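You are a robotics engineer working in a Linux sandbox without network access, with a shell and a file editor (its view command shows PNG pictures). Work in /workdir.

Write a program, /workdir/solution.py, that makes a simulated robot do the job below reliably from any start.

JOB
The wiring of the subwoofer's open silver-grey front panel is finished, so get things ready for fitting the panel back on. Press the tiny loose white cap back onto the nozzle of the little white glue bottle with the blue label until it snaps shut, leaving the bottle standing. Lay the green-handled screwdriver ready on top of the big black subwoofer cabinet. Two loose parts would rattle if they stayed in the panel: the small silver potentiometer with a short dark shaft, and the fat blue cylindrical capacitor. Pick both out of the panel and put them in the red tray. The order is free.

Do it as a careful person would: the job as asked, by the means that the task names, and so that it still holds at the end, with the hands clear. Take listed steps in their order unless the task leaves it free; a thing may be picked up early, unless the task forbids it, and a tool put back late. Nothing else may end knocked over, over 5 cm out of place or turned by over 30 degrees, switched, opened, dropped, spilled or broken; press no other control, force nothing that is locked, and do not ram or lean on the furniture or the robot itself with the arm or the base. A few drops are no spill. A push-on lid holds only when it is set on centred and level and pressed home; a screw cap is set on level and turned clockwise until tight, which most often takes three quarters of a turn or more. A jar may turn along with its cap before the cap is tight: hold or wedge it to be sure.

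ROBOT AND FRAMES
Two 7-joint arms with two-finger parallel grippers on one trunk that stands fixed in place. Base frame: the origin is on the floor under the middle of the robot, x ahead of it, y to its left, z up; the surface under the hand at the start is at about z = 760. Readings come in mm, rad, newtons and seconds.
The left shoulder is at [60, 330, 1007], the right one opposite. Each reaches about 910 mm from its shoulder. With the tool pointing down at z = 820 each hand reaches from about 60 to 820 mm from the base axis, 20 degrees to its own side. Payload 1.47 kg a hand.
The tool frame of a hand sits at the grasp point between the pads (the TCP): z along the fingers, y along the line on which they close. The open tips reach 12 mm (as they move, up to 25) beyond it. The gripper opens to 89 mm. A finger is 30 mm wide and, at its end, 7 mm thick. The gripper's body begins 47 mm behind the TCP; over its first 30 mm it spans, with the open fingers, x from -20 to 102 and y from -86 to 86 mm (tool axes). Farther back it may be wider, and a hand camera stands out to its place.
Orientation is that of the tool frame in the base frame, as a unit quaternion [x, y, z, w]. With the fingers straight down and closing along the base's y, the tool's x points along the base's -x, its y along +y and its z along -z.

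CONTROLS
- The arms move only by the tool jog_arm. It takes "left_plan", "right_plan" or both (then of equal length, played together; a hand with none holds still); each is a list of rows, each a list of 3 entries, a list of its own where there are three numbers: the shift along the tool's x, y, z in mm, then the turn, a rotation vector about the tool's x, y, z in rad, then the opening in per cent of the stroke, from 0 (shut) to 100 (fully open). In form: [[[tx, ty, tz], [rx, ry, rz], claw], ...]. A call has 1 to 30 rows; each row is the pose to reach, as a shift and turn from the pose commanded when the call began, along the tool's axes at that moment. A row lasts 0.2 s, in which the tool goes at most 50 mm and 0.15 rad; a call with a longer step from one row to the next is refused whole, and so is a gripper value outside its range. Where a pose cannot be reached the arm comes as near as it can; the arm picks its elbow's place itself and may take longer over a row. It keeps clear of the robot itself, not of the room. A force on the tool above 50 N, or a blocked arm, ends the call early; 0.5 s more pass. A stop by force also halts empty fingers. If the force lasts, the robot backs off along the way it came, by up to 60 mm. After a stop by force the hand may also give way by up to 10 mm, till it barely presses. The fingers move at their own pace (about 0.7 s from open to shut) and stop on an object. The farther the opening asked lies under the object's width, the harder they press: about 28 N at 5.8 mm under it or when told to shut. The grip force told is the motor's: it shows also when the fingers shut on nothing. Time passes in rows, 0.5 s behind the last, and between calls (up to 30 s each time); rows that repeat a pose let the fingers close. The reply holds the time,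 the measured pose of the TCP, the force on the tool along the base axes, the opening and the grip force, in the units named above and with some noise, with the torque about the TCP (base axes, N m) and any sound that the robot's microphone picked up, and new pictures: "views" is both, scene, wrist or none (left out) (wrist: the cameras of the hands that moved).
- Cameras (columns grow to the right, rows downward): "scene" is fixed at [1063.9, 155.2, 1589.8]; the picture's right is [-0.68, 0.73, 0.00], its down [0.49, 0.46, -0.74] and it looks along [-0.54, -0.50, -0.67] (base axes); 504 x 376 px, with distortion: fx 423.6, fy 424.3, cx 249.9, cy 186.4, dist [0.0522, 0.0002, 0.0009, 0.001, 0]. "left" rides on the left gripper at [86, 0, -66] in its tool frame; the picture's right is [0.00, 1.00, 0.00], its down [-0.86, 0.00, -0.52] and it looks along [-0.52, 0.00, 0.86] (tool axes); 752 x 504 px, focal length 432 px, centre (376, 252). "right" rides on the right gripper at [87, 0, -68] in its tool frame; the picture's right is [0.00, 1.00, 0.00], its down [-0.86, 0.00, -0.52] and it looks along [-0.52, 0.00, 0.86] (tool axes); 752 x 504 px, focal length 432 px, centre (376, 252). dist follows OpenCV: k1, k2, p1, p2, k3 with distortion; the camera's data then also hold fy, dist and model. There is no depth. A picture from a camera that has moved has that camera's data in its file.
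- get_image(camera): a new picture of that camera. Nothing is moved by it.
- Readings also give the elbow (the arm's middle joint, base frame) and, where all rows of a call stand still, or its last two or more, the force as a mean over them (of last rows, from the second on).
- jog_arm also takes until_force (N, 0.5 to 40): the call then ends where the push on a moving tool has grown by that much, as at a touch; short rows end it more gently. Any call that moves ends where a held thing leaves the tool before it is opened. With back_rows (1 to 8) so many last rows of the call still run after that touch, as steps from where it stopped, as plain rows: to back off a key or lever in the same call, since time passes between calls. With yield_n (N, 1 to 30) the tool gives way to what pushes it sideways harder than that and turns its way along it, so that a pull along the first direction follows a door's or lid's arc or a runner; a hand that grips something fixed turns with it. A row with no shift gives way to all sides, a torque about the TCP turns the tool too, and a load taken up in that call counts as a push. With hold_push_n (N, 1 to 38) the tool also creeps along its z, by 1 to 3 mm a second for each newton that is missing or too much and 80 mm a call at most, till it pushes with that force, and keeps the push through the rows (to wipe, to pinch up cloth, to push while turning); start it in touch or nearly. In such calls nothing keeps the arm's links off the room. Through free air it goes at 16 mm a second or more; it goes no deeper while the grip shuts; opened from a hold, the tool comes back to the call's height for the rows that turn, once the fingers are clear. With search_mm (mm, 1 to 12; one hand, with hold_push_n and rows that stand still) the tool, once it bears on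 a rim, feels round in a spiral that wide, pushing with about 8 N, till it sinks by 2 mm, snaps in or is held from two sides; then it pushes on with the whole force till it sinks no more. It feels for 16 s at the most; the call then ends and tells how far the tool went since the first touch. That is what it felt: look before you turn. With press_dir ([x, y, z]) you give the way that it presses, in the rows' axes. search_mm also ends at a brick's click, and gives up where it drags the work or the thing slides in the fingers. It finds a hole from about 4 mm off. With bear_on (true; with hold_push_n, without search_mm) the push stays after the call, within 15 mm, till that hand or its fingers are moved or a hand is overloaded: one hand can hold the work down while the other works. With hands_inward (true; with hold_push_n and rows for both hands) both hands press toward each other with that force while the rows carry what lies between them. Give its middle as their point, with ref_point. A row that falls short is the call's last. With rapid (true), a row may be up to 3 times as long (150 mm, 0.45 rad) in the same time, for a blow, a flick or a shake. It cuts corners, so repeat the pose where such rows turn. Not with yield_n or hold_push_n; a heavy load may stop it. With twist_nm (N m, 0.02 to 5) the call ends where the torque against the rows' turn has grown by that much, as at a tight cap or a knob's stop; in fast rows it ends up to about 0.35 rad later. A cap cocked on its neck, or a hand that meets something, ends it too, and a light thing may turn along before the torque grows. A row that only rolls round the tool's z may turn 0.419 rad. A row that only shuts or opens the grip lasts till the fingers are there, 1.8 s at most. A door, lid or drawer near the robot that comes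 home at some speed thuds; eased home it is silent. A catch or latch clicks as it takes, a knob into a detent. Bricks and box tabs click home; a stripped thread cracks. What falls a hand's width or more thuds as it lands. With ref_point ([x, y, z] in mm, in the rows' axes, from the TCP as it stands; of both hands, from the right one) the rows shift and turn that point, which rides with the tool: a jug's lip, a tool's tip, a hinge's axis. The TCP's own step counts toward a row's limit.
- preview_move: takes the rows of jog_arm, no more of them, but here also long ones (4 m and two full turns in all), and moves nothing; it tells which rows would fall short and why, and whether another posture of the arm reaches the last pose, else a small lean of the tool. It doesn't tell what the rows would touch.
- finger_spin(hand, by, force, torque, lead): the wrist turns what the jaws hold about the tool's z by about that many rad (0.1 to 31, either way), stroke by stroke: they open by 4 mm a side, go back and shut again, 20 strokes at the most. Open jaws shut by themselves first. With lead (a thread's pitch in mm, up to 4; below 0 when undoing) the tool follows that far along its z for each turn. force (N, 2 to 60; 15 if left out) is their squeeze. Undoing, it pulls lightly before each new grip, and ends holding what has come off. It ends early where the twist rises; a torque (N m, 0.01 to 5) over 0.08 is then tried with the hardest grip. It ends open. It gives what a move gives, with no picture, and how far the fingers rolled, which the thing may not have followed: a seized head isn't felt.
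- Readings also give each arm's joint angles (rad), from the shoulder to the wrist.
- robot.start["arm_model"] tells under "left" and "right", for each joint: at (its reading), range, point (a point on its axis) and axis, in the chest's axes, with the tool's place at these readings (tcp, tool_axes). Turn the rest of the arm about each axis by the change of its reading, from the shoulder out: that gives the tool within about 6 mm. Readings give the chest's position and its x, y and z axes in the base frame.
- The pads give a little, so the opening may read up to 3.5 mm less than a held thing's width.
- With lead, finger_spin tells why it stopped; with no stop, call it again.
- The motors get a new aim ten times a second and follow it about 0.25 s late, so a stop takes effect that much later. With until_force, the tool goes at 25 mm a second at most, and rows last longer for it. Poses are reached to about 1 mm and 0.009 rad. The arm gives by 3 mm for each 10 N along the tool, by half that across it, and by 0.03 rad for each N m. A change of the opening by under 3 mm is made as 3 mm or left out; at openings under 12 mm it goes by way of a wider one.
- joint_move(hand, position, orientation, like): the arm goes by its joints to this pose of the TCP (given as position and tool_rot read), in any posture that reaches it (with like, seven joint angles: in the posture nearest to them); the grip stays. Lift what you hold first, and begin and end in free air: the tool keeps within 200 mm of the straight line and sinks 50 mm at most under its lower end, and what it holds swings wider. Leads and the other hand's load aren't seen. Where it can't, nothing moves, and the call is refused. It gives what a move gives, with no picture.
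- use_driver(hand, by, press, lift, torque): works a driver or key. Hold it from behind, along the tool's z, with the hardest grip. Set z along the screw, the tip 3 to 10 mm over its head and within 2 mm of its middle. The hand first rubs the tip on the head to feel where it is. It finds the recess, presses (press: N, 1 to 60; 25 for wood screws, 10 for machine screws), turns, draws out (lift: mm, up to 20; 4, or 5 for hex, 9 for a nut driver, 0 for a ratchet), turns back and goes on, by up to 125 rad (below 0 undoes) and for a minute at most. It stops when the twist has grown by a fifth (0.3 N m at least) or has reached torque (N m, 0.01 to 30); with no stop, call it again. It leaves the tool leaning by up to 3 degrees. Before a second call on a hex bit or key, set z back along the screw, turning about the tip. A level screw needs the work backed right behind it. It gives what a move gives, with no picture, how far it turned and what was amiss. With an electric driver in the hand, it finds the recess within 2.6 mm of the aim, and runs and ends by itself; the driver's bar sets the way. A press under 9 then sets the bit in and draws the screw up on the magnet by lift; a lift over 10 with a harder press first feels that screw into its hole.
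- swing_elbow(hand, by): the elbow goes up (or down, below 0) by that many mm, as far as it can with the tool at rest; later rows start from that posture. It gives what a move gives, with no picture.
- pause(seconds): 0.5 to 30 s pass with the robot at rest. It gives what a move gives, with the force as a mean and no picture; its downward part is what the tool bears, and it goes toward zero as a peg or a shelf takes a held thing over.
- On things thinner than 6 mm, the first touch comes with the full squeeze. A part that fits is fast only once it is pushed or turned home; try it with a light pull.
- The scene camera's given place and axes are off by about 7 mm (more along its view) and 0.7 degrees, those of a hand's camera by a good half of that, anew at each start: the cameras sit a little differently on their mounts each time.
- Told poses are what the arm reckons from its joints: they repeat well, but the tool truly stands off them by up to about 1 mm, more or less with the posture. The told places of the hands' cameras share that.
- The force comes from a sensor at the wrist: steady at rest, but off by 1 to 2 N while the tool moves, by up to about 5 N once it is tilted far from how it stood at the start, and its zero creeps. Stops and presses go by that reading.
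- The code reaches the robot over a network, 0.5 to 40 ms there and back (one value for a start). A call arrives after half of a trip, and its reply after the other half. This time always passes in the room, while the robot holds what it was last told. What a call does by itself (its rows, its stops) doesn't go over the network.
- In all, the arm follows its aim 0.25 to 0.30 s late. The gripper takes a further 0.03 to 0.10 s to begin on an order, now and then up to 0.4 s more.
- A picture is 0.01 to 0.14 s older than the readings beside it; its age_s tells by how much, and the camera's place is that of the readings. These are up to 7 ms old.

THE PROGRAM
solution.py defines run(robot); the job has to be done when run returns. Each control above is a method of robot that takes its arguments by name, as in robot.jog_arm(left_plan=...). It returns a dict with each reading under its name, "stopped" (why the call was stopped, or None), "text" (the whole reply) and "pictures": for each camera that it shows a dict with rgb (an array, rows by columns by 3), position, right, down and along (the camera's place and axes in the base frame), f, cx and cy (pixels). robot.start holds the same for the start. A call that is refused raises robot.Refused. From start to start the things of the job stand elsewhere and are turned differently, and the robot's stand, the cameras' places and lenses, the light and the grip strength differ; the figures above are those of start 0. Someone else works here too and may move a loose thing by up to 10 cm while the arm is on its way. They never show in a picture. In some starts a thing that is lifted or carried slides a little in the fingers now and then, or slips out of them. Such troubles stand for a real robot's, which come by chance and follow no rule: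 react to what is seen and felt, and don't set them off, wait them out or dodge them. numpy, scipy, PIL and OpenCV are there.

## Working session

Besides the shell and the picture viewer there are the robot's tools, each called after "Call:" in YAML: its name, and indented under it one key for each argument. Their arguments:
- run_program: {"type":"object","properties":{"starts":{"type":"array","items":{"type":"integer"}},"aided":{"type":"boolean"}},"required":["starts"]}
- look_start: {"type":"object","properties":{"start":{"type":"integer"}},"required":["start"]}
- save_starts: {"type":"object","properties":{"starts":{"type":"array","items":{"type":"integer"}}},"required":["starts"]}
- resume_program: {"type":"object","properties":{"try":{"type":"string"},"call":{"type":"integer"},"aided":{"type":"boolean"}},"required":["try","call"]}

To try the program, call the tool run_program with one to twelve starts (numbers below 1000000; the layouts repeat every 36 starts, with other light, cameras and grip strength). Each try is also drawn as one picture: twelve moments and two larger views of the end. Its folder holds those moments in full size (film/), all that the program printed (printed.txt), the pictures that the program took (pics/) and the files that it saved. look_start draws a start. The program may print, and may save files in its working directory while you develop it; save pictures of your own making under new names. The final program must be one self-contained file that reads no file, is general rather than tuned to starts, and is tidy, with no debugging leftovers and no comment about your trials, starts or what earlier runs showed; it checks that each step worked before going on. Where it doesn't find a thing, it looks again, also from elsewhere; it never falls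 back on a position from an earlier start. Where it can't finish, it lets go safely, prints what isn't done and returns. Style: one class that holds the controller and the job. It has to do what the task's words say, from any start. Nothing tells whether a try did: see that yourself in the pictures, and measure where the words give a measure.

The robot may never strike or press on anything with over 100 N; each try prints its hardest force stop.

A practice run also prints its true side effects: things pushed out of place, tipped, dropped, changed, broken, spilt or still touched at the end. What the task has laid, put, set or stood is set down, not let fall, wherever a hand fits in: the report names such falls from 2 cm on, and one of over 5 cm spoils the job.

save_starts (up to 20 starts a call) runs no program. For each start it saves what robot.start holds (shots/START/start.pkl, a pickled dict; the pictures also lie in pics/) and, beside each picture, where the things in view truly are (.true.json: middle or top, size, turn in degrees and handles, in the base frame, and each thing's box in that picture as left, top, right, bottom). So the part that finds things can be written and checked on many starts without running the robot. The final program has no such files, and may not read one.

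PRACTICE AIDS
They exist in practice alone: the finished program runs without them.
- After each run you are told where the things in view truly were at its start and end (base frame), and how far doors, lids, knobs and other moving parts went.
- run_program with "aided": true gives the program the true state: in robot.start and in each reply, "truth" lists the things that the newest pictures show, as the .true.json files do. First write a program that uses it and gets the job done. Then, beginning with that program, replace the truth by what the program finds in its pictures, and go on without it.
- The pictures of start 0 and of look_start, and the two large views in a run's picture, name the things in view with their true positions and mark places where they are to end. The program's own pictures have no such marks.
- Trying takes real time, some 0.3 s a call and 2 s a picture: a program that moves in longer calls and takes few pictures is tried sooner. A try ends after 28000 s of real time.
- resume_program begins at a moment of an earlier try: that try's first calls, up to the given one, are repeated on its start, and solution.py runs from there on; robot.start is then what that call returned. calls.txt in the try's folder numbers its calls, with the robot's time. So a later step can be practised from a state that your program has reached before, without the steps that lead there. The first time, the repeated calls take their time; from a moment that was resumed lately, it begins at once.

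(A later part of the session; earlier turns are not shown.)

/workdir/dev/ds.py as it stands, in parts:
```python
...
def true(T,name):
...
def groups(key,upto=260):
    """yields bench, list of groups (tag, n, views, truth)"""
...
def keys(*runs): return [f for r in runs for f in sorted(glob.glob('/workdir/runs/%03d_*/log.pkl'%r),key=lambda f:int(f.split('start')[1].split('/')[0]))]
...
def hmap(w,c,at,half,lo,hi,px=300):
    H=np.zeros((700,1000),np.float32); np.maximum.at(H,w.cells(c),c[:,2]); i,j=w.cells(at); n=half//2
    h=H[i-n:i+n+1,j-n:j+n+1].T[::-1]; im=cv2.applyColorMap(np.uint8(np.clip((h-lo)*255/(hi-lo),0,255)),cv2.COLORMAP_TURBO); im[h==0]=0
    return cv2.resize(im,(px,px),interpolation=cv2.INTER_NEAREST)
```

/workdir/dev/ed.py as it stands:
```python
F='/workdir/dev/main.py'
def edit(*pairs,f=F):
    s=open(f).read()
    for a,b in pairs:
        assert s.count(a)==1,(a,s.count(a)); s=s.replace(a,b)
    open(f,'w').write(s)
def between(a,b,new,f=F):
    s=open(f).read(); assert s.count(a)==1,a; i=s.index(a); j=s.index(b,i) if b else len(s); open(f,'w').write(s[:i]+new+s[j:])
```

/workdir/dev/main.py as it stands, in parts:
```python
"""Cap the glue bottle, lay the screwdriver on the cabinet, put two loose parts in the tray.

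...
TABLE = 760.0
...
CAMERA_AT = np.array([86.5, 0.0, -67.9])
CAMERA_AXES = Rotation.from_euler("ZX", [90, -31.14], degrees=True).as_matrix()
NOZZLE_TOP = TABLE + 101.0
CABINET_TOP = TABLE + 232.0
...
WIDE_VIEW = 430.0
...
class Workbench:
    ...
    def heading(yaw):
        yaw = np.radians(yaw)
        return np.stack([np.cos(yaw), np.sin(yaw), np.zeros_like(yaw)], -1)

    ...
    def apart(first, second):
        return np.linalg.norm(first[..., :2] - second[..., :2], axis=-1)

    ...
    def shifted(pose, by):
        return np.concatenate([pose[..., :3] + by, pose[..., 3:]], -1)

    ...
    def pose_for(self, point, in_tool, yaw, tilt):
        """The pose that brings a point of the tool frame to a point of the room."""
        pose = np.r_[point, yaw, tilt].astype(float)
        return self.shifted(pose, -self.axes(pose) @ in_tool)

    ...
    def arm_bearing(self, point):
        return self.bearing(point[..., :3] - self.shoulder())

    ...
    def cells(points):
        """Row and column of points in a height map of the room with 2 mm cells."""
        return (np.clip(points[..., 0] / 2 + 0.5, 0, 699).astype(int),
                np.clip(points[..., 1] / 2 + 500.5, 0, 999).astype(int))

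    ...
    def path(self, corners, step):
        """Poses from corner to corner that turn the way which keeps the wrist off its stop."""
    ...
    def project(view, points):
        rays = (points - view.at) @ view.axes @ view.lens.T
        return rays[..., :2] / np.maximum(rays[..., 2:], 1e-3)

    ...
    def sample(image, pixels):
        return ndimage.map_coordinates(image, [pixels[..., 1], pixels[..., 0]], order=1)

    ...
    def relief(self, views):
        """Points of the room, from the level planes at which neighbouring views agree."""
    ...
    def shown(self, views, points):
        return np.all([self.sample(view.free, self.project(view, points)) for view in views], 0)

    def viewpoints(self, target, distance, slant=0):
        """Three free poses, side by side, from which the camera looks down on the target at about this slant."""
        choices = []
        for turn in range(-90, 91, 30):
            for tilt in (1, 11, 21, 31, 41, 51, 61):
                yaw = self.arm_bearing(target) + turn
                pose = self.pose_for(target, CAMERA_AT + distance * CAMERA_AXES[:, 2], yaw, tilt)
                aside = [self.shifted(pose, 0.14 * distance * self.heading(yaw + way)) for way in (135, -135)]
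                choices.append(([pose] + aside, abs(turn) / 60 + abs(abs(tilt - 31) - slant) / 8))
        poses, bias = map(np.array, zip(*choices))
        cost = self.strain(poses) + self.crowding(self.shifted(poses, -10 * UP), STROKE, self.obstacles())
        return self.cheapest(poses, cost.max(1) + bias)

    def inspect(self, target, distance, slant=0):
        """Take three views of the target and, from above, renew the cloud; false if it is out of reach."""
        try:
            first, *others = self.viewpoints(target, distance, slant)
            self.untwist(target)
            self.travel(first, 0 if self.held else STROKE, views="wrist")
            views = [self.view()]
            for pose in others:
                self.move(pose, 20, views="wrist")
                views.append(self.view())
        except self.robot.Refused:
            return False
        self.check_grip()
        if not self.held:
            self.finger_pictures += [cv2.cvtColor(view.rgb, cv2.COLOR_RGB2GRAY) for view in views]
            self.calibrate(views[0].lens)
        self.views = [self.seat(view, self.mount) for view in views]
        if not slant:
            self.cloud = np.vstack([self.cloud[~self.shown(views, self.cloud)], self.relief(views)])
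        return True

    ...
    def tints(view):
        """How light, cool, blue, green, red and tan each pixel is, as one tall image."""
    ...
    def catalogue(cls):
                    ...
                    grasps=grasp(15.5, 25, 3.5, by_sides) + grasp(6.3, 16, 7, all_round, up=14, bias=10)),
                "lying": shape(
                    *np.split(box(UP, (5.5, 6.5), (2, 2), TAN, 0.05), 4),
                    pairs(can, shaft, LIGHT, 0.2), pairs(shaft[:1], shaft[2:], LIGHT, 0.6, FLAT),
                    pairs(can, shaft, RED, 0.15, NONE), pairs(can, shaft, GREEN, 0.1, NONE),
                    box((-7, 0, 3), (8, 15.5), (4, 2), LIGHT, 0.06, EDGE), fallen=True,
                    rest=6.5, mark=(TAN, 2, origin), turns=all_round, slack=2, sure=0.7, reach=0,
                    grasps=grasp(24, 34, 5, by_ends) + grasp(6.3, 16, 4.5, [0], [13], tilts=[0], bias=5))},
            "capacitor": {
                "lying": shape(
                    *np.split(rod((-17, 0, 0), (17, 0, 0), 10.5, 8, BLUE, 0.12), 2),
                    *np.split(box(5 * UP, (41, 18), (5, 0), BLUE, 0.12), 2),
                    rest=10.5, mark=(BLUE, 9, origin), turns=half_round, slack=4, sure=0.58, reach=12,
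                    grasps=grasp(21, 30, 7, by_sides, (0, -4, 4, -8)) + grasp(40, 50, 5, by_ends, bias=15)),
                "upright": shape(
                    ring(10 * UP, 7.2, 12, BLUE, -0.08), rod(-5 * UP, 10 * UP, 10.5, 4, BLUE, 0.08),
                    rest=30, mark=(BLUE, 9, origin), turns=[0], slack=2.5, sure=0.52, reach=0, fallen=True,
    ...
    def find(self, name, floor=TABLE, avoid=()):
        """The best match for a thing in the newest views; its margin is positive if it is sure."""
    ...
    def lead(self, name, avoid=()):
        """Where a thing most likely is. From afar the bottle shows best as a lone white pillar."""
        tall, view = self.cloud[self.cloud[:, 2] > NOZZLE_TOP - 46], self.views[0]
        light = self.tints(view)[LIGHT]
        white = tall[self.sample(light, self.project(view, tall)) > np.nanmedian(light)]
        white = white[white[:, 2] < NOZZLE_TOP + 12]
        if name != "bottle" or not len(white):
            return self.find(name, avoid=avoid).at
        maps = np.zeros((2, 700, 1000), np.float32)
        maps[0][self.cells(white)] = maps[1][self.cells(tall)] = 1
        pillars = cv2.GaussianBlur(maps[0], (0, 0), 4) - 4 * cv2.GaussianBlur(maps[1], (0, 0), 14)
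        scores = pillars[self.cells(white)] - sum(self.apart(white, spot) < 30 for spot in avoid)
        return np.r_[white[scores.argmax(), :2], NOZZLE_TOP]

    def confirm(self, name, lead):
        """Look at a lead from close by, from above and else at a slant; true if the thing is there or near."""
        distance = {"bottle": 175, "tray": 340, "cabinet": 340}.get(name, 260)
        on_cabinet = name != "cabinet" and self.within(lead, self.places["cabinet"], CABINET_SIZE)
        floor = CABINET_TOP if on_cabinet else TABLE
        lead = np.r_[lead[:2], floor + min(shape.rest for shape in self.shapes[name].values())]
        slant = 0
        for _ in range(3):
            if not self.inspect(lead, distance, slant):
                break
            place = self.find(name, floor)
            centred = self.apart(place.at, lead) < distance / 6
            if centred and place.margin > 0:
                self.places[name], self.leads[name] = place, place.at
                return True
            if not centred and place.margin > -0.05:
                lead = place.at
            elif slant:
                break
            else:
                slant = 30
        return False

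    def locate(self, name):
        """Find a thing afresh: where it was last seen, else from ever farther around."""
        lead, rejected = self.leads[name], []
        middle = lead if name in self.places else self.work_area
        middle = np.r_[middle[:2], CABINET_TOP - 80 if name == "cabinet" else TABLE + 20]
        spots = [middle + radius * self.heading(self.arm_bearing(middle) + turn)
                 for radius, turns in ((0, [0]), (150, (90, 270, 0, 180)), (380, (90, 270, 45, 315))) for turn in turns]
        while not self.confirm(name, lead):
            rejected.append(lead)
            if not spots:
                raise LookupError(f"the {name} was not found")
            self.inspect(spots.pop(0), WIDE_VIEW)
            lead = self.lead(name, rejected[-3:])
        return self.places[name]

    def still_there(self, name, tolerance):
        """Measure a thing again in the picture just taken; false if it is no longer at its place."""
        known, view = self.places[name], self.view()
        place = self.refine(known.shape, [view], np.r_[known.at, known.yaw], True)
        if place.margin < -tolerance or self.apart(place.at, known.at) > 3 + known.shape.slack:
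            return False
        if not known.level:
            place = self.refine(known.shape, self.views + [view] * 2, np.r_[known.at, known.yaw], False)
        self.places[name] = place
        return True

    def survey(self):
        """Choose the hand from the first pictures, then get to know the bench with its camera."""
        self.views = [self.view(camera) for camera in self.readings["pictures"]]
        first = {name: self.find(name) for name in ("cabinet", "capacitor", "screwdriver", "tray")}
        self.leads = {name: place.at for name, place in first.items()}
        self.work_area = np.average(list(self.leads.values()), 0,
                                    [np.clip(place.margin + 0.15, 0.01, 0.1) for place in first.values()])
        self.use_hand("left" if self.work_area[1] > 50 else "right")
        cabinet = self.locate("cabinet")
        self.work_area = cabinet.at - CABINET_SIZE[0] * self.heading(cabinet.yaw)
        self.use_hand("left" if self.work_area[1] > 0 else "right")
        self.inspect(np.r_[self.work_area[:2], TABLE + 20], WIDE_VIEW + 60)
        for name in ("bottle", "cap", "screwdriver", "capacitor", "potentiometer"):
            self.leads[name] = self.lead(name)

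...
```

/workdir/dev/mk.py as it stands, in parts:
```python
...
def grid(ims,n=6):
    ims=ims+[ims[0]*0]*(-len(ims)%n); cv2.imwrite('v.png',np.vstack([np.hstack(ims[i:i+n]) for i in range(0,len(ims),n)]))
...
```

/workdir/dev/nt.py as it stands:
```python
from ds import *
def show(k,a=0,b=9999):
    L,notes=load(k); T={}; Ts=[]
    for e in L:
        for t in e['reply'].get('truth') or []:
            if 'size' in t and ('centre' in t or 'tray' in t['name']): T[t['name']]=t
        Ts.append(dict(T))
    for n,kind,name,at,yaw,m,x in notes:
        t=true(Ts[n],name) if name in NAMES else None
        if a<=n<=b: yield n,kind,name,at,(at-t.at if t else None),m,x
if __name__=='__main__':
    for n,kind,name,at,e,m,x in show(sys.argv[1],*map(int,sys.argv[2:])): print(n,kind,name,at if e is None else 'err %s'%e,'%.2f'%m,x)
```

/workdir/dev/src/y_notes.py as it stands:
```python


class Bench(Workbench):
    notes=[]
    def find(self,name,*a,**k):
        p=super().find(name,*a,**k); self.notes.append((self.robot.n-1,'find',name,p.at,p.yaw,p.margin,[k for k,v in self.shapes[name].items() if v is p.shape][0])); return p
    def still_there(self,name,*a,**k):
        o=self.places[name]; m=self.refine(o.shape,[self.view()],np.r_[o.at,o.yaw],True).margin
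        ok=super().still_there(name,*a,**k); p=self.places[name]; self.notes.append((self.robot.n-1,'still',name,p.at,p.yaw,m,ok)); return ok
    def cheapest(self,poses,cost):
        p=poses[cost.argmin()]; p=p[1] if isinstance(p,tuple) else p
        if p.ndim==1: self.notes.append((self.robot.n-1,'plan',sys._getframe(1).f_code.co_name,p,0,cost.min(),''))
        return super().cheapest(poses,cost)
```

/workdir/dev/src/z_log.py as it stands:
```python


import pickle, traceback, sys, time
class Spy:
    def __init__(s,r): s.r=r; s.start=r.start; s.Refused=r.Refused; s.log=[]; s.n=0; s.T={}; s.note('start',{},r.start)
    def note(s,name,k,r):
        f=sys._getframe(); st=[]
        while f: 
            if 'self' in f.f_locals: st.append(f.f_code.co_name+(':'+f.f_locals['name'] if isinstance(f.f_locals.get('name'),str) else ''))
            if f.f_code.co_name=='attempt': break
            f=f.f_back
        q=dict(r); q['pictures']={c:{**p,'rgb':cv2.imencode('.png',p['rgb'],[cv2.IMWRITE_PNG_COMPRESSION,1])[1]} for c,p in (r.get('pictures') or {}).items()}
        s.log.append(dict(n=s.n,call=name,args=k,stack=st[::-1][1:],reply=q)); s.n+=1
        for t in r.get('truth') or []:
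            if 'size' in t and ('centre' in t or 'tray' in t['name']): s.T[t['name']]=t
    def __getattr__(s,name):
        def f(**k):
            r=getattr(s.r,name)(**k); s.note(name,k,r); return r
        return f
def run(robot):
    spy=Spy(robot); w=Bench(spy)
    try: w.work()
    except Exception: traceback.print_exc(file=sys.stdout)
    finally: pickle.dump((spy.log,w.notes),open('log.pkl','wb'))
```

```bash
cd /workdir/dev; python lg.py 24:187225 148 160 | cut -c1-130; python nt.py 24:187225 136 160; python lg.py 24:201627 265 277 | cut -c1-130; python nt.py 24:201627 213 290 | grep -v plan
```

```text
148 352 locate:potenti/inspect [ 274.   455.6 1107.3] [-0.4  0.8 -0.3] 88.8   P 
149 359 travel/cross_to [439.6 762.5 923.5] [0. 1. 0.] 88.8    
150 360 inspect/travel [438.7 762.  922.4] [0.  1.1 0.1] 88.8   P 
151 362 confirm:potent/inspect [407.  779.4 922.4] [-0.1  0.9 -0.2] 88.8   P 
152 363 confirm:potent/inspect [421.3 730.  922.2] [-0.1  0.9 -0. ] 88.8   P 
153 369 untwist/cross_to [ 341.7  641.9 1159.7] [ 0.2  1.1 -0.1] 88.8    
154 371 untwist/swing_to [ 347.5  636.4 1159.9] [ 0.   0.9 -0.3] 88.8    
155 374 travel/cross_to [519.1 788.8 924. ] [-1.9  0.6  4.1] 89.6    
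156 375 inspect/travel [518.6 788.5 922.8] [-2.6  1.8  6.4] 90.0   P 
157 376 confirm:potent/inspect [490.6 802.1 920. ] [1.1 0.9 5.9] 89.2   P 
158 378 confirm:potent/inspect [499.6 756.9 922.2] [-0.6  2.6  6.5] 90.0   P 
159 383 travel/cross_to [ 286.9  549.  1105.6] [-0.1  1.  -0.1] 88.8    
160 384 inspect/travel [ 287.   549.5 1107. ] [0.1 0.8 0.1] 88.8   P 
140 find potentiometer err [184.2 578.5 781.2] -0.25 lying
144 find potentiometer err [214.4 547.2 777.4] -0.22 lying
148 find potentiometer err [182.2 769.4 775.9] -0.24 upright
152 find potentiometer err [126.  966.9 768.7] -0.26 upright
158 find potentiometer err [ 47.9 662.  780.6] -0.24 lying
265 607 locate:potenti/inspect [ 337.2  344.7 1106.8] [-0.8 -0.9  0.7] 88.7   P 
266 613 travel/cross_to [470.4 727.6 922.2] [-1.  -0.5  0.6] 88.7    
267 615 inspect/travel [471.6 727.6 921.9] [-1.  -0.7  0.6] 88.7   P 
268 616 confirm:potent/inspect [440.9 747.2 922.5] [-0.9 -0.8  0.7] 88.7   P 
269 618 confirm:potent/inspect [451.9 697.1 921.9] [-0.9 -0.9  0.7] 88.7   P 
270 623 untwist/cross_to [ 367.4  617.1 1160.2] [-0.8 -0.5  0.6] 88.7    
271 625 untwist/swing_to [ 372.4  611.5 1159.9] [-1.  -0.8  0.4] 88.7    
272 628 travel/cross_to [542.9 767.1 924.2] [-3.3 -1.3  5.8] 89.7    
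273 629 inspect/travel [542.6 767.5 923. ] [-3.8 -0.3  8.6] 90.1   P 
274 631 confirm:potent/inspect [510.8 766.1 921.2] [ 1.9 -0.6  8.1] 88.7   P 
275 632 confirm:potent/inspect [537.7 733.  922.8] [-3.7  1.7 10.6] 90.1   P 
276 638 travel/cross_to [ 344.5  527.3 1101.6] [-0.8 -0.9  0.8] 88.7    
277 639 inspect/travel [ 344.9  527.4 1107.6] [-0.9 -0.8  0.5] 88.7   P 
218 find potentiometer err [4.4 1.4 7.1] 0.11 lying
220 still potentiometer err [ 4.5  1.3 10.3] 0.10 True
228 find potentiometer err [5.  1.3 6.4] 0.09 lying
230 still potentiometer err [4.9 1.1 6.9] 0.16 True
237 find potentiometer err [4.4 1.3 6.9] 0.09 lying
240 still potentiometer err [ 4.7  1.  10.6] 0.13 True
247 still tray err [ 0.4  2.1 13. ] 0.16 True
257 find potentiometer err [5.  4.1 3. ] -0.02 lying
261 find potentiometer err [1.8 0.2 1.5] -0.21 upright
265 find potentiometer err [107.9 335.8  15.8] -0.26 upright
269 find potentiometer err [ -1.8 232.5   3. ] -0.31 lying
275 find potentiometer err [-46.3 208.    3. ] -0.38 lying
279 find potentiometer err [-39.3 218.5   3. ] -0.28 lying
283 find potentiometer err [ 4.1  4.7 10.3] 0.11 lying
287 find potentiometer err [4.1 3.7 9.1] 0.05 lying
287 still tray err [ 1.   0.1 13. ] 0.08 True
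```

```bash
cd /workdir/dev; cat > t11.py <<'E'
from mk import *
w,G=groups('24:187225',153); ims=[]
for g in [g for g in G if len(g.views)==3][-2:]:
    c=w.relief(g.views); ims+=[cv2.resize(g.views[0].rgb[...,::-1],(448,300)),cv2.copyMakeBorder(hmap(w,c,np.array([472,806,836.]),150,760,930),0,0,0,148,0)]
    print(np.percentile(c[w.apart(c,np.array([472,806.]))<55][:,2],[10,50,90,99,100]))
grid(ims,2)
R=[]
for k in keys(22)+keys(11)[:8]:
    w,G=groups(k,12); G=[g for g in G[1:] if len(g.views)==3]
    for g in G: w.cloud=np.vstack([w.cloud[~w.shown(g.views,w.cloud)],w.relief(g.views)])
    view=g.views[0]; tall=w.cloud[w.cloud[:,2]>861-46]; light=w.tints(view)[0]; white=tall[w.sample(light,w.project(view,tall))>np.nanmedian(light)]; white=white[white[:,2]<873]
    maps=np.zeros((2,700,1000),np.float32); maps[0][w.cells(white)]=maps[1][w.cells(tall)]=1
    s=(cv2.GaussianBlur(maps[0],(0,0),4)-4*cv2.GaussianBlur(maps[1],(0,0),14))[w.cells(white)]; near=w.apart(white,true(g.T,'bottle').at)<30
    w.views=g.views; R.append([s[near].max() if near.any() else -1,s[~near].max()]+[x for n in('cap','potentiometer','capacitor','screwdriver') for x in (w.find(n).margin,w.find(n,avoid=[true(g.T,n).at]).margin)])
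np.set_printoptions(precision=2); print(np.array(R))
E
python t11.py
```

```text
[753.9 756.7 769.9 781.5 787.3]
[890.  893.2 902.8 903.4 903.6]
[[ 0.13  0.07 -0.12 -0.2   0.08 -0.21  0.15 -0.43  0.11 -0.16]
 [ 0.26 -0.1  -0.11 -0.14  0.11 -0.22  0.17 -0.4   0.14 -0.12]
 [ 0.17 -0.05 -0.03 -0.14  0.1  -0.23  0.15 -0.42  0.12 -0.15]
 [ 0.22 -0.39 -0.08 -0.19  0.11 -0.23  0.17 -0.41  0.14 -0.14]
 [ 0.24  0.05 -0.1  -0.16  0.1  -0.23  0.17 -0.4   0.1  -0.14]
 [ 0.07 -0.03 -0.16 -0.2   0.08 -0.23  0.16 -0.41  0.1  -0.15]
 [ 0.19 -0.02 -0.1  -0.15  0.1  -0.23  0.16 -0.41  0.12 -0.16]
 [ 0.04  0.06 -0.15 -0.15  0.08 -0.11  0.15 -0.41  0.12 -0.13]
 [ 0.15 -0.   -0.04 -0.22  0.09 -0.07  0.16 -0.42  0.13 -0.08]
 [ 0.2   0.05 -0.1  -0.23  0.11 -0.06  0.17 -0.35  0.12 -0.08]
 [-1.   -0.11 -0.07 -0.16  0.11 -0.25  0.17 -0.42  0.12 -0.15]
 [ 0.16  0.03 -0.03 -0.22  0.09 -0.07  0.14 -0.41  0.15 -0.07]
 [ 0.11  0.07 -0.08 -0.21  0.11 -0.05  0.17 -0.42  0.15 -0.08]
 [ 0.19  0.02 -0.12 -0.18  0.11 -0.07  0.17 -0.5   0.18 -0.12]
 [ 0.14  0.03 -0.14 -0.18  0.1  -0.21  0.16 -0.41  0.11 -0.17]
 [ 0.03 -0.06 -0.09 -0.19  0.11 -0.22  0.17 -0.4   0.11 -0.13]
 [ 0.19 -0.42 -0.1  -0.17  0.11 -0.07  0.17 -0.48  0.17 -0.12]
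 [ 0.21  0.01 -0.12 -0.16  0.12 -0.22  0.17 -0.42  0.17 -0.11]
 [ 0.19 -0.23 -0.07 -0.2   0.1  -0.08  0.17 -0.38  0.11 -0.09]
 [ 0.14 -0.02 -0.11 -0.15  0.1  -0.22  0.16 -0.43  0.13 -0.15]]
```

View /workdir/dev/v.png

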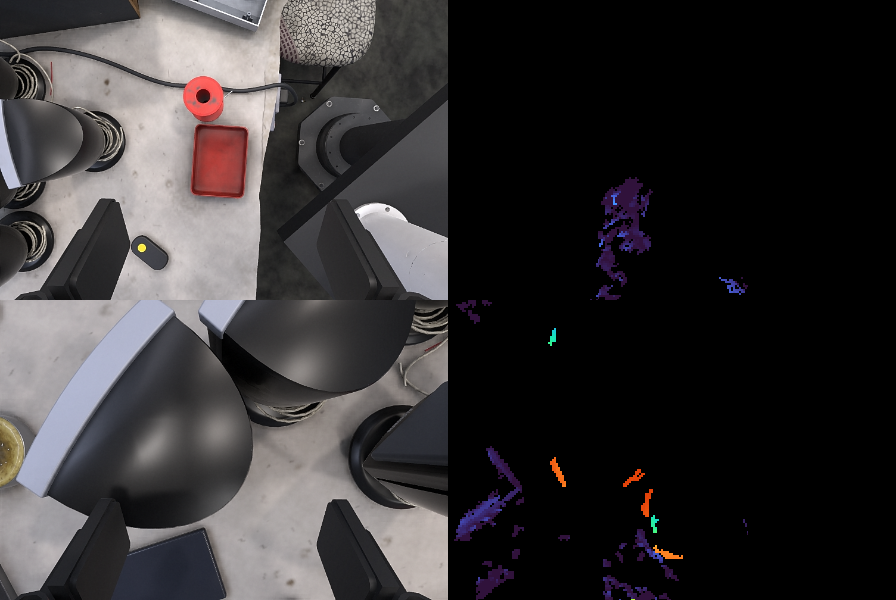

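```bash
cd /workdir/dev; python - <<'E'
from ed import *
edit(('''                pose = self.pose_for(target, CAMERA_AT + distance * CAMERA_AXES[:, 2], yaw, tilt)
                aside = [self.shifted(pose, 0.14 * distance * self.heading(yaw + way)) for way in (135, -135)]''',
'''                distance = height / np.cos(np.radians(tilt - 31))
                pose = self.pose_for(target, CAMERA_AT + distance * CAMERA_AXES[:, 2], yaw, tilt)
                aside = [self.shifted(pose, 0.14 * height * self.heading(yaw + way)) for way in (135, -135)]'''),
('def viewpoints(self, target, distance, slant=0):','def viewpoints(self, target, height, slant=0):'),
('def inspect(self, target, distance, slant=0):','def inspect(self, target, height, slant=0):'),
('self.viewpoints(target, distance, slant)','self.viewpoints(target, height, slant)'),
('''        distance = {"bottle": 175, "tray": 340, "cabinet": 340}.get(name, 260)''','''        height = {"bottle": 180, "tray": 340, "cabinet": 340}.get(name, 280)'''),
('self.inspect(lead, distance, slant)','self.inspect(lead, height, slant)'),
('self.apart(place.at, lead) < distance / 6','self.apart(place.at, lead) < height / 6'),
('''            elif slant:
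                break
            else:
                slant = 30
''','''            elif not slant and (centred or name == "bottle"):
                slant = 30
            else:
                break
'''),
('return self.find(name, avoid=avoid).at','return self.find(name, avoid=avoid)'),
('return np.r_[white[scores.argmax(), :2], NOZZLE_TOP]','return Record(at=np.r_[white[scores.argmax(), :2], NOZZLE_TOP], margin=scores.max() - 0.1)'),
('self.leads[name] = self.lead(name)','self.leads[name] = self.lead(name).at'))
between('    def locate(','    def still_there(','''    def search(self, name):
        """Leads worth a close look: where the thing was last seen, then from ever farther around."""
        tried = [self.leads[name]]
        yield tried[0]
        middle = tried[0] if name in self.places else self.work_area
        middle = np.r_[middle[:2], CABINET_TOP - 80 if name == "cabinet" else TABLE + 20]
        for radius, turns in ((0, [0]), (150, (90, 270, 0, 180)), (380, (90, 270, 45, 315))):
            for turn in turns:
                if self.inspect(middle + radius * self.heading(self.arm_bearing(middle) + turn), WIDE_VIEW):
                    lead = self.lead(name, tried[-2:] if radius else ())
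                    if lead.margin > -0.17:
                        tried.append(lead.at)
                        yield lead.at

    def locate(self, name):
        """Find a thing afresh and measure it from close by."""
        if not any(self.confirm(name, lead) for lead in self.search(name)):
            raise LookupError(f"the {name} was not found")
        return self.places[name]

''')
E
python - <<'E'
import sys; sys.path.insert(0,'/workdir/dev')
import os; os.chdir('/workdir/dev')
os.system("for s in 187225 194426 201627 208828 216029 223230; do echo $s; python nt.py 24:$s 24 175 | grep ' cap \| bottle ' | grep find | cut -c1-70 | tr '\n' ';' | sed 's/find //g; s/  */ /g'; echo; done")
E
```

```text
187225
31 bottle err [0.2 0.5 0. ] 0.12 open;35 cap err [0.1 0. 0.3] 0.15 inverted;53 cap err [-0.2 -0.2 -0.5] 0.11 lying;70 cap err [ 0.1 -0.2 0.3] 0.14 upright;95 bottle err [-0.1 0.4 0. ] 0.15 capped;
194426
39 bottle err [-0.2 0. 0. ] 0.14 capped;56 bottle err [-0.1 0.1 0. ] 0.14 capped;
201627
31 bottle err [0.4 0.4 0. ] 0.11 open;35 cap err [-0.3 0.1 -0.5] 0.12 lying;52 cap err [ 0.1 0.5 -0.5] 0.12 lying;69 cap err [ 0.1 -0.1 -0.5] 0.13 lying;86 cap err [-0.2 0.8 -0.5] 0.13 lying;103 cap err [ 0.1 0. -0.5] 0.13 lying;120 cap err [ 0.2 0.3 -0.5] 0.12 lying;137 cap err [0.3 0.4 0.3] 0.13 upright;162 bottle err [-0.5 0.5 0. ] 0.15 capped;
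208828
31 bottle err [ 0.3 -2.5 0. ] 0.10 open;35 cap err [ 0.4 -2.3 0.3] 0.13 upright;62 bottle err [ 0.3 -1.7 0. ] 0.14 capped;
216029
31 bottle err [-0.6 0.5 0. ] 0.12 open;35 cap err [-1. 0.5 -0.5] 0.10 lying;55 cap err [-0.8 0.1 -0.5] 0.10 lying;72 cap err [0.5 1.1 0.3] 0.15 upright;125 bottle err [-0.2 0.5 0. ] 0.15 capped;
223230
32 bottle err [0.4 0.7 0. ] 0.08 open;36 cap err [0.5 0.8 0.3] 0.07 upright;62 bottle err [0.6 0.7 0. ] 0.14 capped;<stdin>:3: SyntaxWarning: invalid escape sequence '\|'
```

```bash
cd /workdir/dev; python nt.py 24:201627 34 140 | grep plan; python nt.py 24:216029 34 75 | grep plan; python lg.py 24:201627 38 64 'glue cap' | grep -v "inspect" | sed 's/array//; s/  */ /g' | cut -c1-150
```

```text
35 plan plan_grasp [705.2  30.6 789.7 289.2  20. ] 86.93 
41 plan delivery [693.8  27.3 791.5 -70.4  20. ] 78.50 
52 plan plan_grasp [694.6  28.  789.6  19.2  20. ] 72.97 
58 plan delivery [694.3  28.3 792.1 -25.4  20. ] 67.29 
69 plan plan_grasp [694.9  26.1 788.4 -25.8  10. ] 74.34 
75 plan delivery [695.4  27.8 790.8 -25.4  10. ] 68.93 
86 plan plan_grasp [693.1  32.  790.  -24.3  30. ] 87.02 
92 plan delivery [690.9  29.9 792.4 -25.4  30. ] 76.13 
103 plan plan_grasp [691.4  29.4 790.  -26.2  30. ] 74.15 
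109 plan delivery [691.1  26.4 792.2  49.6  30. ] 70.05 
120 plan plan_grasp [699.7  36.9 786.4  49.4   0. ] 23.15 
126 plan delivery [683.2  17.1 785.5  49.6  65. ] 12.43 
137 plan plan_grasp [689.3  28.4 790.2 270.   30. ] 4.52 
35 plan plan_grasp [ 458.6 -469.3  789.5  -32.9   40. ] 95.92 
42 plan delivery [ 461.1 -477.4  791.4  100.8   40. ] 77.87 
55 plan plan_grasp [ 456.8 -459.2  786.4  103.5    0. ] 33.84 
61 plan delivery [ 450.9 -482.2  784.6   55.8   65. ] 24.80 
72 plan plan_grasp [ 456.1 -471.8  789.8   75.    20. ] 7.15 
38 92 stand_cap/pick:cap [704.6 32.6 821.4] [-0.1 -0.1 0.2] 20.3 (([705., 32., 765.]), -71.0, 90)
39 95 stand_cap/pick:cap [704.3 32.2 789.7] [-0.2 -0.2 0.4] 20.7 (([705., 32., 765.]), -71.0, 90)
40 97 pick:cap/set_opening [704.3 32.2 789.7] [-0.3 -0.1 0.2] 12.7 (([704., 31., 765.]), -71.0, 90)
41 99 stand_cap/pick:cap [704.8 31.8 829.5] [-0.1 -0.1 0.2] 12.7 (([705., 31., 805.]), -71.0, 90)
42 100 cross_to/rise_to [703.8 31.6 910.7] [0. 0. 0.] 12.7 (([704., 31., 886.]), -71.0, 90)
43 102 travel/cross_to [694.7 27.6 911.3] [-0.4 0. 0.1] 12.7 (([695., 27., 886.]), -71.0, 90)
44 104 stand_cap/travel [694.3 26.6 817.2] [-0.1 -0.2 0. ] 12.7 (([694., 26., 792.]), -70.0, 90)
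45 108 stand_cap/set_down [693.3 26.7 789.8] [-0.1 -0.1 0.9] 12.7 stopped in row 20 (left hand): the force (([693., 26., 765.]), -70.0, 90)
46 110 release/set_opening [693.3 26.7 789.8] [-0.2 -0.1 0.6] 21.3 (([693., 27., 765.]), -71.0, 90)
47 111 release/rise_to [693.5 27.4 830.2] [-0.1 0.1 0.2] 21.3 (([693., 27., 765.]), -71.0, 90)
48 113 cross_to/rise_to [692.8 27.6 910.1] [-0.3 -0.2 -0.2] 21.3 (([693., 27., 765.]), -71.0, 90)
49 115 travel/cross_to [658.7 44.4 922.5] [-0.2 -0.4 0.4] 88.3 (([693., 27., 765.]), -71.0, 90)
53 126 travel/cross_to [694.8 28. 910.6] [-0.3 -0.2 0.4] 25.3 (([693., 27., 765.]), -71.0, 90)
54 128 pick:cap/travel [695.1 28.2 835. ] [-0.3 -0.3 0.3] 25.3 P (([693., 27., 765.]), -71.0, 90)
55 129 stand_cap/pick:cap [693.5 28. 821.8] [-0.3 -0.1 0.6] 17.3 (([693., 27., 765.]), -71.0, 90)
56 133 stand_cap/pick:cap [693.2 27.4 790.4] [-0.7 -0.1 1.2] 17.3 (([693., 27., 765.]), -71.0, 90)
57 134 pick:cap/set_opening [693.4 27.5 790.2] [-0.3 0.2 2.2] 9.1 (([693., 27., 765.]), -70.0, 90)
58 137 stand_cap/pick:cap [693.6 27.8 829.3] [-0.5 -0.2 0.5] 9.1 (([693., 28., 804.]), -70.0, 90)
59 138 cross_to/rise_to [693.8 27.5 911.6] [-0.2 -0.2 0.4] 9.1 (([694., 27., 887.]), -71.0, 90)
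60 140 travel/cross_to [694. 28.5 911.5] [ 0. -0.1 0. ] 9.1 (([694., 28., 886.]), -115.0, 90)
61 143 stand_cap/travel [694.1 27.8 816.2] [ 0. -0.1 0.2] 9.1 (([694., 28., 791.]), -115.0, 90)
62 147 stand_cap/set_down [694.7 28.7 789.9] [-0.3 -0.2 0.5] 9.1 stopped in row 19 (left hand): the force (([694., 28., 765.]), -115.0, 90)
63 148 release/set_opening [694.6 28.6 790.1] [-0.4 -0.4 0.9] 16.7 (([693., 27., 765.]), -116.0, 90)
64 150 release/rise_to [694. 28. 829.4] [-0.1 0. 0.4] 16.7 (([693., 27., 765.]), -116.0, 90)
```

```bash
cd /workdir/dev && ls && wc -l main.py && cat build.sh && sed -n 1,330p main.py
```

```text
__pycache__
acc.py
ana.py
bot.py
bot2.py
bot3.py
bot4.py
bot5.py
bot_ds.py
build.sh
cal.pkl
cap1.py
cap_ds.py
capl.py
depth.py
ds.py
e1.py
e2.py
e3.py
e4.py
ed.py
ev.py
fing.py
fp.py
kin.py
lg.py
main.py
main_v1_good.py
main_v2.py
main_v3.py
main_v3_wip.py
marg.py
mk.py
nt.py
pics.py
plain.py
plans.py
rp.py
s0.png
s1.png
s2.png
sat.py
sheet.py
short.sh
src
t.py
t10.py
t11.py
t2.py
t3.py
t4.py
t5.py
t6.py
t7.py
t8.py
t9.py
tilts.py
truth.py
un.py
v.png
v1.png
vis.py
xlib.py
1111 main.py
cd /workdir/dev; cat main.py src/y_notes.py $1 src/z_log.py > ../solution.py; python3 -m py_compile ../solution.py
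"""Cap the glue bottle, lay the screwdriver on the cabinet, put two loose parts in the tray.

Lengths are in mm and angles in degrees. A pose is (x, y, z, yaw, tilt): the fingers always
close along a level line, and lean by tilt from straight down toward the direction yaw.
"""
from contextlib import suppress
from functools import partial
from operator import itemgetter
from types import SimpleNamespace as Record

import cv2
import numpy as np
from scipy import ndimage
from scipy.optimize import least_squares
from scipy.spatial.transform import Rotation

TABLE = 760.0
UP = np.array([0.0, 0.0, 1.0])
STROKE = 88.85

CAMERA_AT = np.array([86.5, 0.0, -67.9])
CAMERA_AXES = Rotation.from_euler("ZX", [90, -31.14], degrees=True).as_matrix()

NOZZLE_TOP = TABLE + 101.0
CABINET_TOP = TABLE + 232.0
CABINET_SIZE = np.array([258.0, 170.0])
TRAY_SIZE = np.array([120.0, 90.0])
WIDE_VIEW = 430.0
IMPOSSIBLE = 500.0

# The tints in which edges are sought, and how a tint behaves across an edge:
# higher inside, different either way, the same on both sides, or on neither side.
LIGHT, COOL, BLUE, GREEN, RED, TAN = range(6)
RISE, EDGE, FLAT, NONE = range(4)


class Workbench:
    """One arm of the robot, what its camera has found, and the job."""

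    def __init__(self, robot):
        self.robot = robot
        self.readings = dict(robot.start)
        self.shapes = self.catalogue()
        self.hand = None
        self.opening = STROKE
        self.held = None
        self.snapped = False
        self.cap_home = None
        self.touched = set()
        self.poor_grasps = []
        self.mount = np.zeros(6)
        self.finger_pictures = []
        self.views = []
        self.cloud = np.empty((0, 3))
        self.work_area = None
        self.leads = {}
        self.places = {}

    # ---------------------------------------------------------------- geometry

    @staticmethod
    def heading(yaw):
        yaw = np.radians(yaw)
        return np.stack([np.cos(yaw), np.sin(yaw), np.zeros_like(yaw)], -1)

    @staticmethod
    def bearing(vector):
        return np.degrees(np.arctan2(vector[..., 1], vector[..., 0]))

    @staticmethod
    def wrap(angle):
        return (angle + 180) % 360 - 180

    @staticmethod
    def apart(first, second):
        return np.linalg.norm(first[..., :2] - second[..., :2], axis=-1)

    @staticmethod
    def shifted(pose, by):
        return np.concatenate([pose[..., :3] + by, pose[..., 3:]], -1)

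    def axes(self, pose):
        """The tool's axes as the columns of a matrix, for one pose or many."""
        ahead, tilt = self.heading(pose[..., 3]), np.radians(pose[..., 4:])
        x = ahead * np.cos(tilt) + UP * np.sin(tilt)
        z = ahead * np.sin(tilt) - UP * np.cos(tilt)
        return np.stack([x, np.cross(z, x), z], -1)

    def pose_for(self, point, in_tool, yaw, tilt):
        """The pose that brings a point of the tool frame to a point of the room."""
        pose = np.r_[point, yaw, tilt].astype(float)
        return self.shifted(pose, -self.axes(pose) @ in_tool)

    def shoulder(self):
        return np.array(self.robot.start["arm_model"][self.hand]["point"][0])

    def arm_bearing(self, point):
        return self.bearing(point[..., :3] - self.shoulder())

    @staticmethod
    def fingertip(width):
        """How far the fingertips reach beyond the TCP at this opening."""
        return np.sqrt(55 ** 2 - (width / 2 - 9) ** 2) - 30.04

    def hand_points(self, width):
        """Points that fill the fingers and the rest of the hand, in the tool frame."""
        half, tip = width / 2, self.fingertip(width)
        fingers = [(-15, 15, half, half + 6.5, tip - 10, tip),
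                   (-15, 15, half, half + 13, tip - 40, tip - 10)]
        body = [(-15, 15, half, half + 16, tip - 52, tip - 40),
                (-20, 20, 0, min(half + 52, 86), -95, tip - 52),
                (-25, 35, 0, 55, -80, -47), (35, 120, 0, 25, -110, -58), (-60, 50, 0, 55, -230, -80)]

        def fill(boxes, step):
            grids = [np.meshgrid(*[np.linspace(low, high, 2 + int((high - low) / step))
                                   for low, high in np.reshape(box, (3, 2))]) for box in boxes]
            points = np.vstack([np.stack(grid, -1).reshape(-1, 3) for grid in grids])
            return np.vstack([points, points * [1, -1, 1]])

        return fill(fingers, 5), fill(body, 16)

    def joints_for(self, poses, hand):
        """Elbow-up joint angles for many poses, and by how much each pose is missed."""
        model = self.robot.start["arm_model"][hand]
        goal, goal_axes = poses[:, :3] - self.readings["chest position"], self.axes(poses)
        low, high = np.transpose(model["range"]) + [[0.15], [-0.15]]
        low[3] = 0.62
        sense, bearing = model["axis"][0][2], self.bearing(goal - model["point"][0])
        joints = np.tile([0, 0.2, 0, 1.7, 0, 1.0, 0], (len(poses), 1))
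        joints[:, 0] = sense * np.radians(bearing)
        joints[:, 6] = sense * np.radians(self.wrap(bearing - poses[:, 3]))
        for step in range(36):
            turn, shift, points, lines = np.tile(np.eye(3), (len(poses), 1, 1)), 0, [], []
            for angle, point, axis in zip((joints - model["at"]).T, model["point"], model["axis"]):
                points.append(turn @ point + shift)
                lines.append(turn @ axis)
                turn = turn @ Rotation.from_rotvec(np.outer(angle, axis)).as_matrix()
                shift = points[-1] - turn @ point
            tcp, points, lines = turn @ model["tcp"] + shift, np.stack(points, 1), np.stack(lines, 1)
            twist = Rotation.from_matrix(goal_axes @ model["tool_axes"] @ turn.mT).as_rotvec()
            miss = np.hstack([(goal - tcp) / 300, twist])[..., None]
            jacobian = np.dstack([np.cross(lines, tcp[:, None] - points) / 300, lines]).mT
            drift = (joints * [0, 0, -0.3, 0, -0.1, 0, 0] * (step < 26))[..., None]
            pull = np.linalg.solve(jacobian @ jacobian.mT + 2e-3 * np.eye(6), miss - jacobian @ drift)
            change = (drift + jacobian.mT @ pull)[..., 0]
            change /= np.maximum(1, abs(change).max(1, keepdims=True) / 0.3)
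            joints = np.clip(joints + change, low, high)
        return joints, 300 * np.linalg.norm(miss[..., 0], axis=1)

    # ---------------------------------------------------------------- planning

    @staticmethod
    def cells(points):
        """Row and column of points in a height map of the room with 2 mm cells."""
        return (np.clip(points[..., 0] / 2 + 0.5, 0, 699).astype(int),
                np.clip(points[..., 1] / 2 + 500.5, 0, 999).astype(int))

    def obstacles(self, target=None):
        """Height maps of what the hand should miss: (heights, weight for fingers, for body)."""
        seen, solid = np.zeros((2, 700, 1000), np.float32)
        cloud = self.cloud[self.cloud[:, 2] > TABLE + 5]
        if target:
            offset, axis, grasp = cloud - target.at, self.heading(target.yaw), target.shape.grasps[0]
            offset -= np.outer(np.clip(offset @ axis, -target.shape.reach, target.shape.reach), axis)
            beside = np.hypot(offset[:, 0], offset[:, 1]) > grasp.width / 2 + 5
            cloud = cloud[beside & (offset[:, 2] > 5 - grasp.depth)]
        np.maximum.at(seen, self.cells(cloud), cloud[:, 2])
        if "bottle" in self.places:
            bottle = self.places["bottle"]
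            middle = tuple(map(int, self.cells(bottle.at)[::-1]))
            for half_axes, top in (((6, 9), -39), ((5, 5), -23), ((3, 3), 5)):
                cv2.ellipse(solid, middle, half_axes, -bottle.yaw, 0, 360, NOZZLE_TOP + top, -1)
        if "cabinet" in self.places:
            corners = self.corners(self.places["cabinet"], CABINET_SIZE + 18)
            cv2.fillConvexPoly(solid, np.int32(self.cells(corners)[::-1]).T, CABINET_TOP + 12)
        layers = [(seen, 0, 60, 0), (seen, 4, 6, 100), (seen, 20, 0, 15),
                  (solid, 2, 3000, 0), (solid, 8, 20, 5000), (solid, 24, 1, 30)]
        maps = []
        for heights, margin, *weights in layers:
            disc = cv2.getStructuringElement(cv2.MORPH_ELLIPSE, (margin + 1, margin + 1))
            maps.append((cv2.dilate(heights, disc) + margin / 2, weights))
        return maps

    def corners(self, place, size):
        signs = np.array([[1, 1], [1, -1], [-1, -1], [-1, 1]])
        return place.at + (signs * size / 2) @ self.heading(place.yaw + np.array([0, 90]))

    def within(self, point, place, size):
        return np.all(abs(self.heading(place.yaw + np.array([0, 90])) @ (point - place.at)) < size / 2)

    def crowding(self, poses, width, maps):
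        """A cost for each pose that grows as the hand nears or enters obstacles."""
        cost = 0
        for part, points in enumerate(self.hand_points(width)):
            points = poses[..., None, :3] + points @ self.axes(poses).mT
            cells = self.cells(points)
            for heights, weights in maps:
                cost += weights[part] * np.sqrt(np.clip((heights[cells] - points[..., 2]) / 4, 0, 1).mean(-1))
        return cost

    def strain(self, poses):
        """A cost for each pose that grows as the arm's posture gets awkward."""
        joints, miss = self.joints_for(poses.reshape(-1, 5), self.hand)
        elbow, roll, bend, spin = abs(joints[:, 3:].T)
        excess = [10 * (0.9 - elbow), 10 * (elbow - 2.55), 3 * (roll - 1.1),
                  4 * (0.35 - joints[:, 5]), 4 * (bend - 2.2), 5 * (spin - 2.1)]
        return (np.maximum(excess, 0).sum(0) + IMPOSSIBLE * (miss > 1)).reshape(poses.shape[:-1])

    def cheapest(self, choices, cost):
        if cost.min() >= IMPOSSIBLE:
            raise self.robot.Refused("no free pose is within reach")
        return choices[cost.argmin()]

    def path(self, corners, step):
        """Poses from corner to corner that turn the way which keeps the wrist off its stop."""
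        corners, legs = np.array(corners), []
        bearing = self.arm_bearing(corners)
        corners[:, 3] = bearing + self.wrap(corners[:, 3] - bearing)
        for start, change in zip(corners, np.diff(corners, axis=0)):
            count = max(np.linalg.norm(change[:3]) / step, np.linalg.norm(change[3:]) / 6.5)
            legs.append(np.linspace(start, start + change, int(count) + 2)[1:])
        return np.vstack(legs)

    def crossing(self, start, goal, width):
        """The corners of the lowest free way from above start to above goal, bent if reach demands it."""
        maps, routes = self.obstacles(), []
        for inward in (0, 100, 200, -100):
            options = []
            for level in NOZZLE_TOP + 50 + 25 * np.arange(9):
                first, last = (self.shifted(pose, UP * max(level - pose[2], 0)) for pose in (start, goal))
                middle = np.median(self.path([first, last], 15), 0)
                corners = first, self.shifted(middle, -inward * self.heading(self.arm_bearing(middle))), last
                crowding = self.crowding(self.shifted(self.path(corners, 15), -10 * UP), width, maps)
                options.append((crowding.max() + level / 50, corners))
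            cost, corners = min(options, key=itemgetter(0))
            miss = self.joints_for(np.vstack([corners[0], self.path(corners, 35)]), self.hand)[1]
            overreach = miss.max() - max(miss[0], miss[-1])
            routes.append((cost + overreach, corners))
            if overreach < 5:
                break
        return min(routes, key=itemgetter(0))[1]

    # ---------------------------------------------------------------- moving

    def reading(self, name):
        return np.array(self.readings[f"{self.hand}_{name}"], float)

    def pose(self):
        x, y, z = Rotation.from_quat(self.reading("tool_rot")).as_matrix().T
        return np.r_[self.reading("position"), self.bearing(y) + 90, np.degrees(np.arctan2(x[2], -z[2]))]

    def in_room(self, in_tool):
        return self.reading("position") + Rotation.from_quat(self.reading("tool_rot")).apply(in_tool)

    def follow(self, poses, **options):
        """Jog through the poses; true if something stopped the hand on its way."""
        for first in range(0, len(poses), 30):
            batch = poses[first:first + 30]
            back = Rotation.from_quat(self.reading("tool_rot")).inv()
            shifts = back.apply(batch[:, :3] - self.reading("position"))
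            turns = (back * Rotation.from_matrix(self.axes(batch))).as_rotvec()
            rows = [[shift.tolist(), turn.tolist(), 100 * (self.opening / STROKE)]
                    for shift, turn in zip(shifts, turns)]
            self.take(self.robot.jog_arm(**{f"{self.hand}_plan": rows}, **options))
            if self.readings["stopped"]:
                return True
            miss = self.pose() - batch[-1]
            if np.linalg.norm(miss[:3]) > 25 or abs(self.wrap(miss[3:])).max() > 8:
                raise self.robot.Refused("the arm does not reach that far")
        return False

    def take(self, reply):
        self.readings.update({"heard": None, **reply})

    def move(self, pose, step=25.0, rest=3, **options):
        return self.follow(np.vstack([self.path([self.pose(), pose], step)] + [pose] * rest), **options)

    def rise_to(self, z, step=25.0):
        """Go straight up to z, or as far as the arm reaches; true if something stopped the hand."""
        pose = self.pose()
        with suppress(self.robot.Refused):
            return z > pose[2] + 1 and self.move(self.shifted(pose, (z - pose[2]) * UP), step, rest=0)
        return False

    def set_opening(self, width):
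        self.opening = width
        rows = [[[0, 0, 0], [0, 0, 0], 100 * (width / STROKE)]] * 4
        self.take(self.robot.jog_arm(**{f"{self.hand}_plan": rows}))

    def check_way(self, stopped):
        self.check_grip()
        if stopped:
            raise RuntimeError("the hand met something on its way")

    def cross_to(self, goal, opening):
        """Go to above the goal at a height that clears everything."""
        first, middle, last = self.crossing(self.pose(), goal, max(opening, self.reading("width")))
        self.check_way(self.rise_to(first[2]))
        self.opening = opening
        self.check_way(self.follow(self.path([self.pose(), middle, last, last], 35)))

    def travel(self, goal, opening=None, **options):
        """Go up, across and down to the goal, planning anew if the arm falls short on its way."""
        opening = self.opening if opening is None else opening
        try:
            self.cross_to(goal, opening)
        except self.robot.Refused:
            self.untwist(goal)
            self.cross_to(goal, opening)
        self.check_way(self.move(goal, 20, **options))

    def swing_to(self, hand, pose):
        """Go to a pose high above the bench by the joints, ending with the elbow up."""
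        joints, _ = self.joints_for(pose[None], hand)
        self.take(self.robot.joint_move(hand=hand, position=pose[:3].tolist(), like=joints[0].tolist(),
                                        orientation=Rotation.from_matrix(self.axes(pose)).as_quat().tolist()))

    def facing(self, point):
        """An easy pose high above the bench, turned toward a point."""
        yaw = self.arm_bearing(point)
        return np.r_[(self.shoulder() + 420 * self.heading(yaw))[:2], TABLE + 400, yaw, 20]

    def use_hand(self, hand):
        """Park the other arm and turn this one toward the work."""
        if hand != self.hand:
            self.hand, self.mount, self.finger_pictures = hand, np.zeros(6), []
            other, side = ("right", -1) if hand == "left" else ("left", 1)
            self.swing_to(other, np.array([300.0, 560 * side, TABLE + 440, 45 * side, 0]))
            self.swing_to(hand, self.facing(self.work_area))
```

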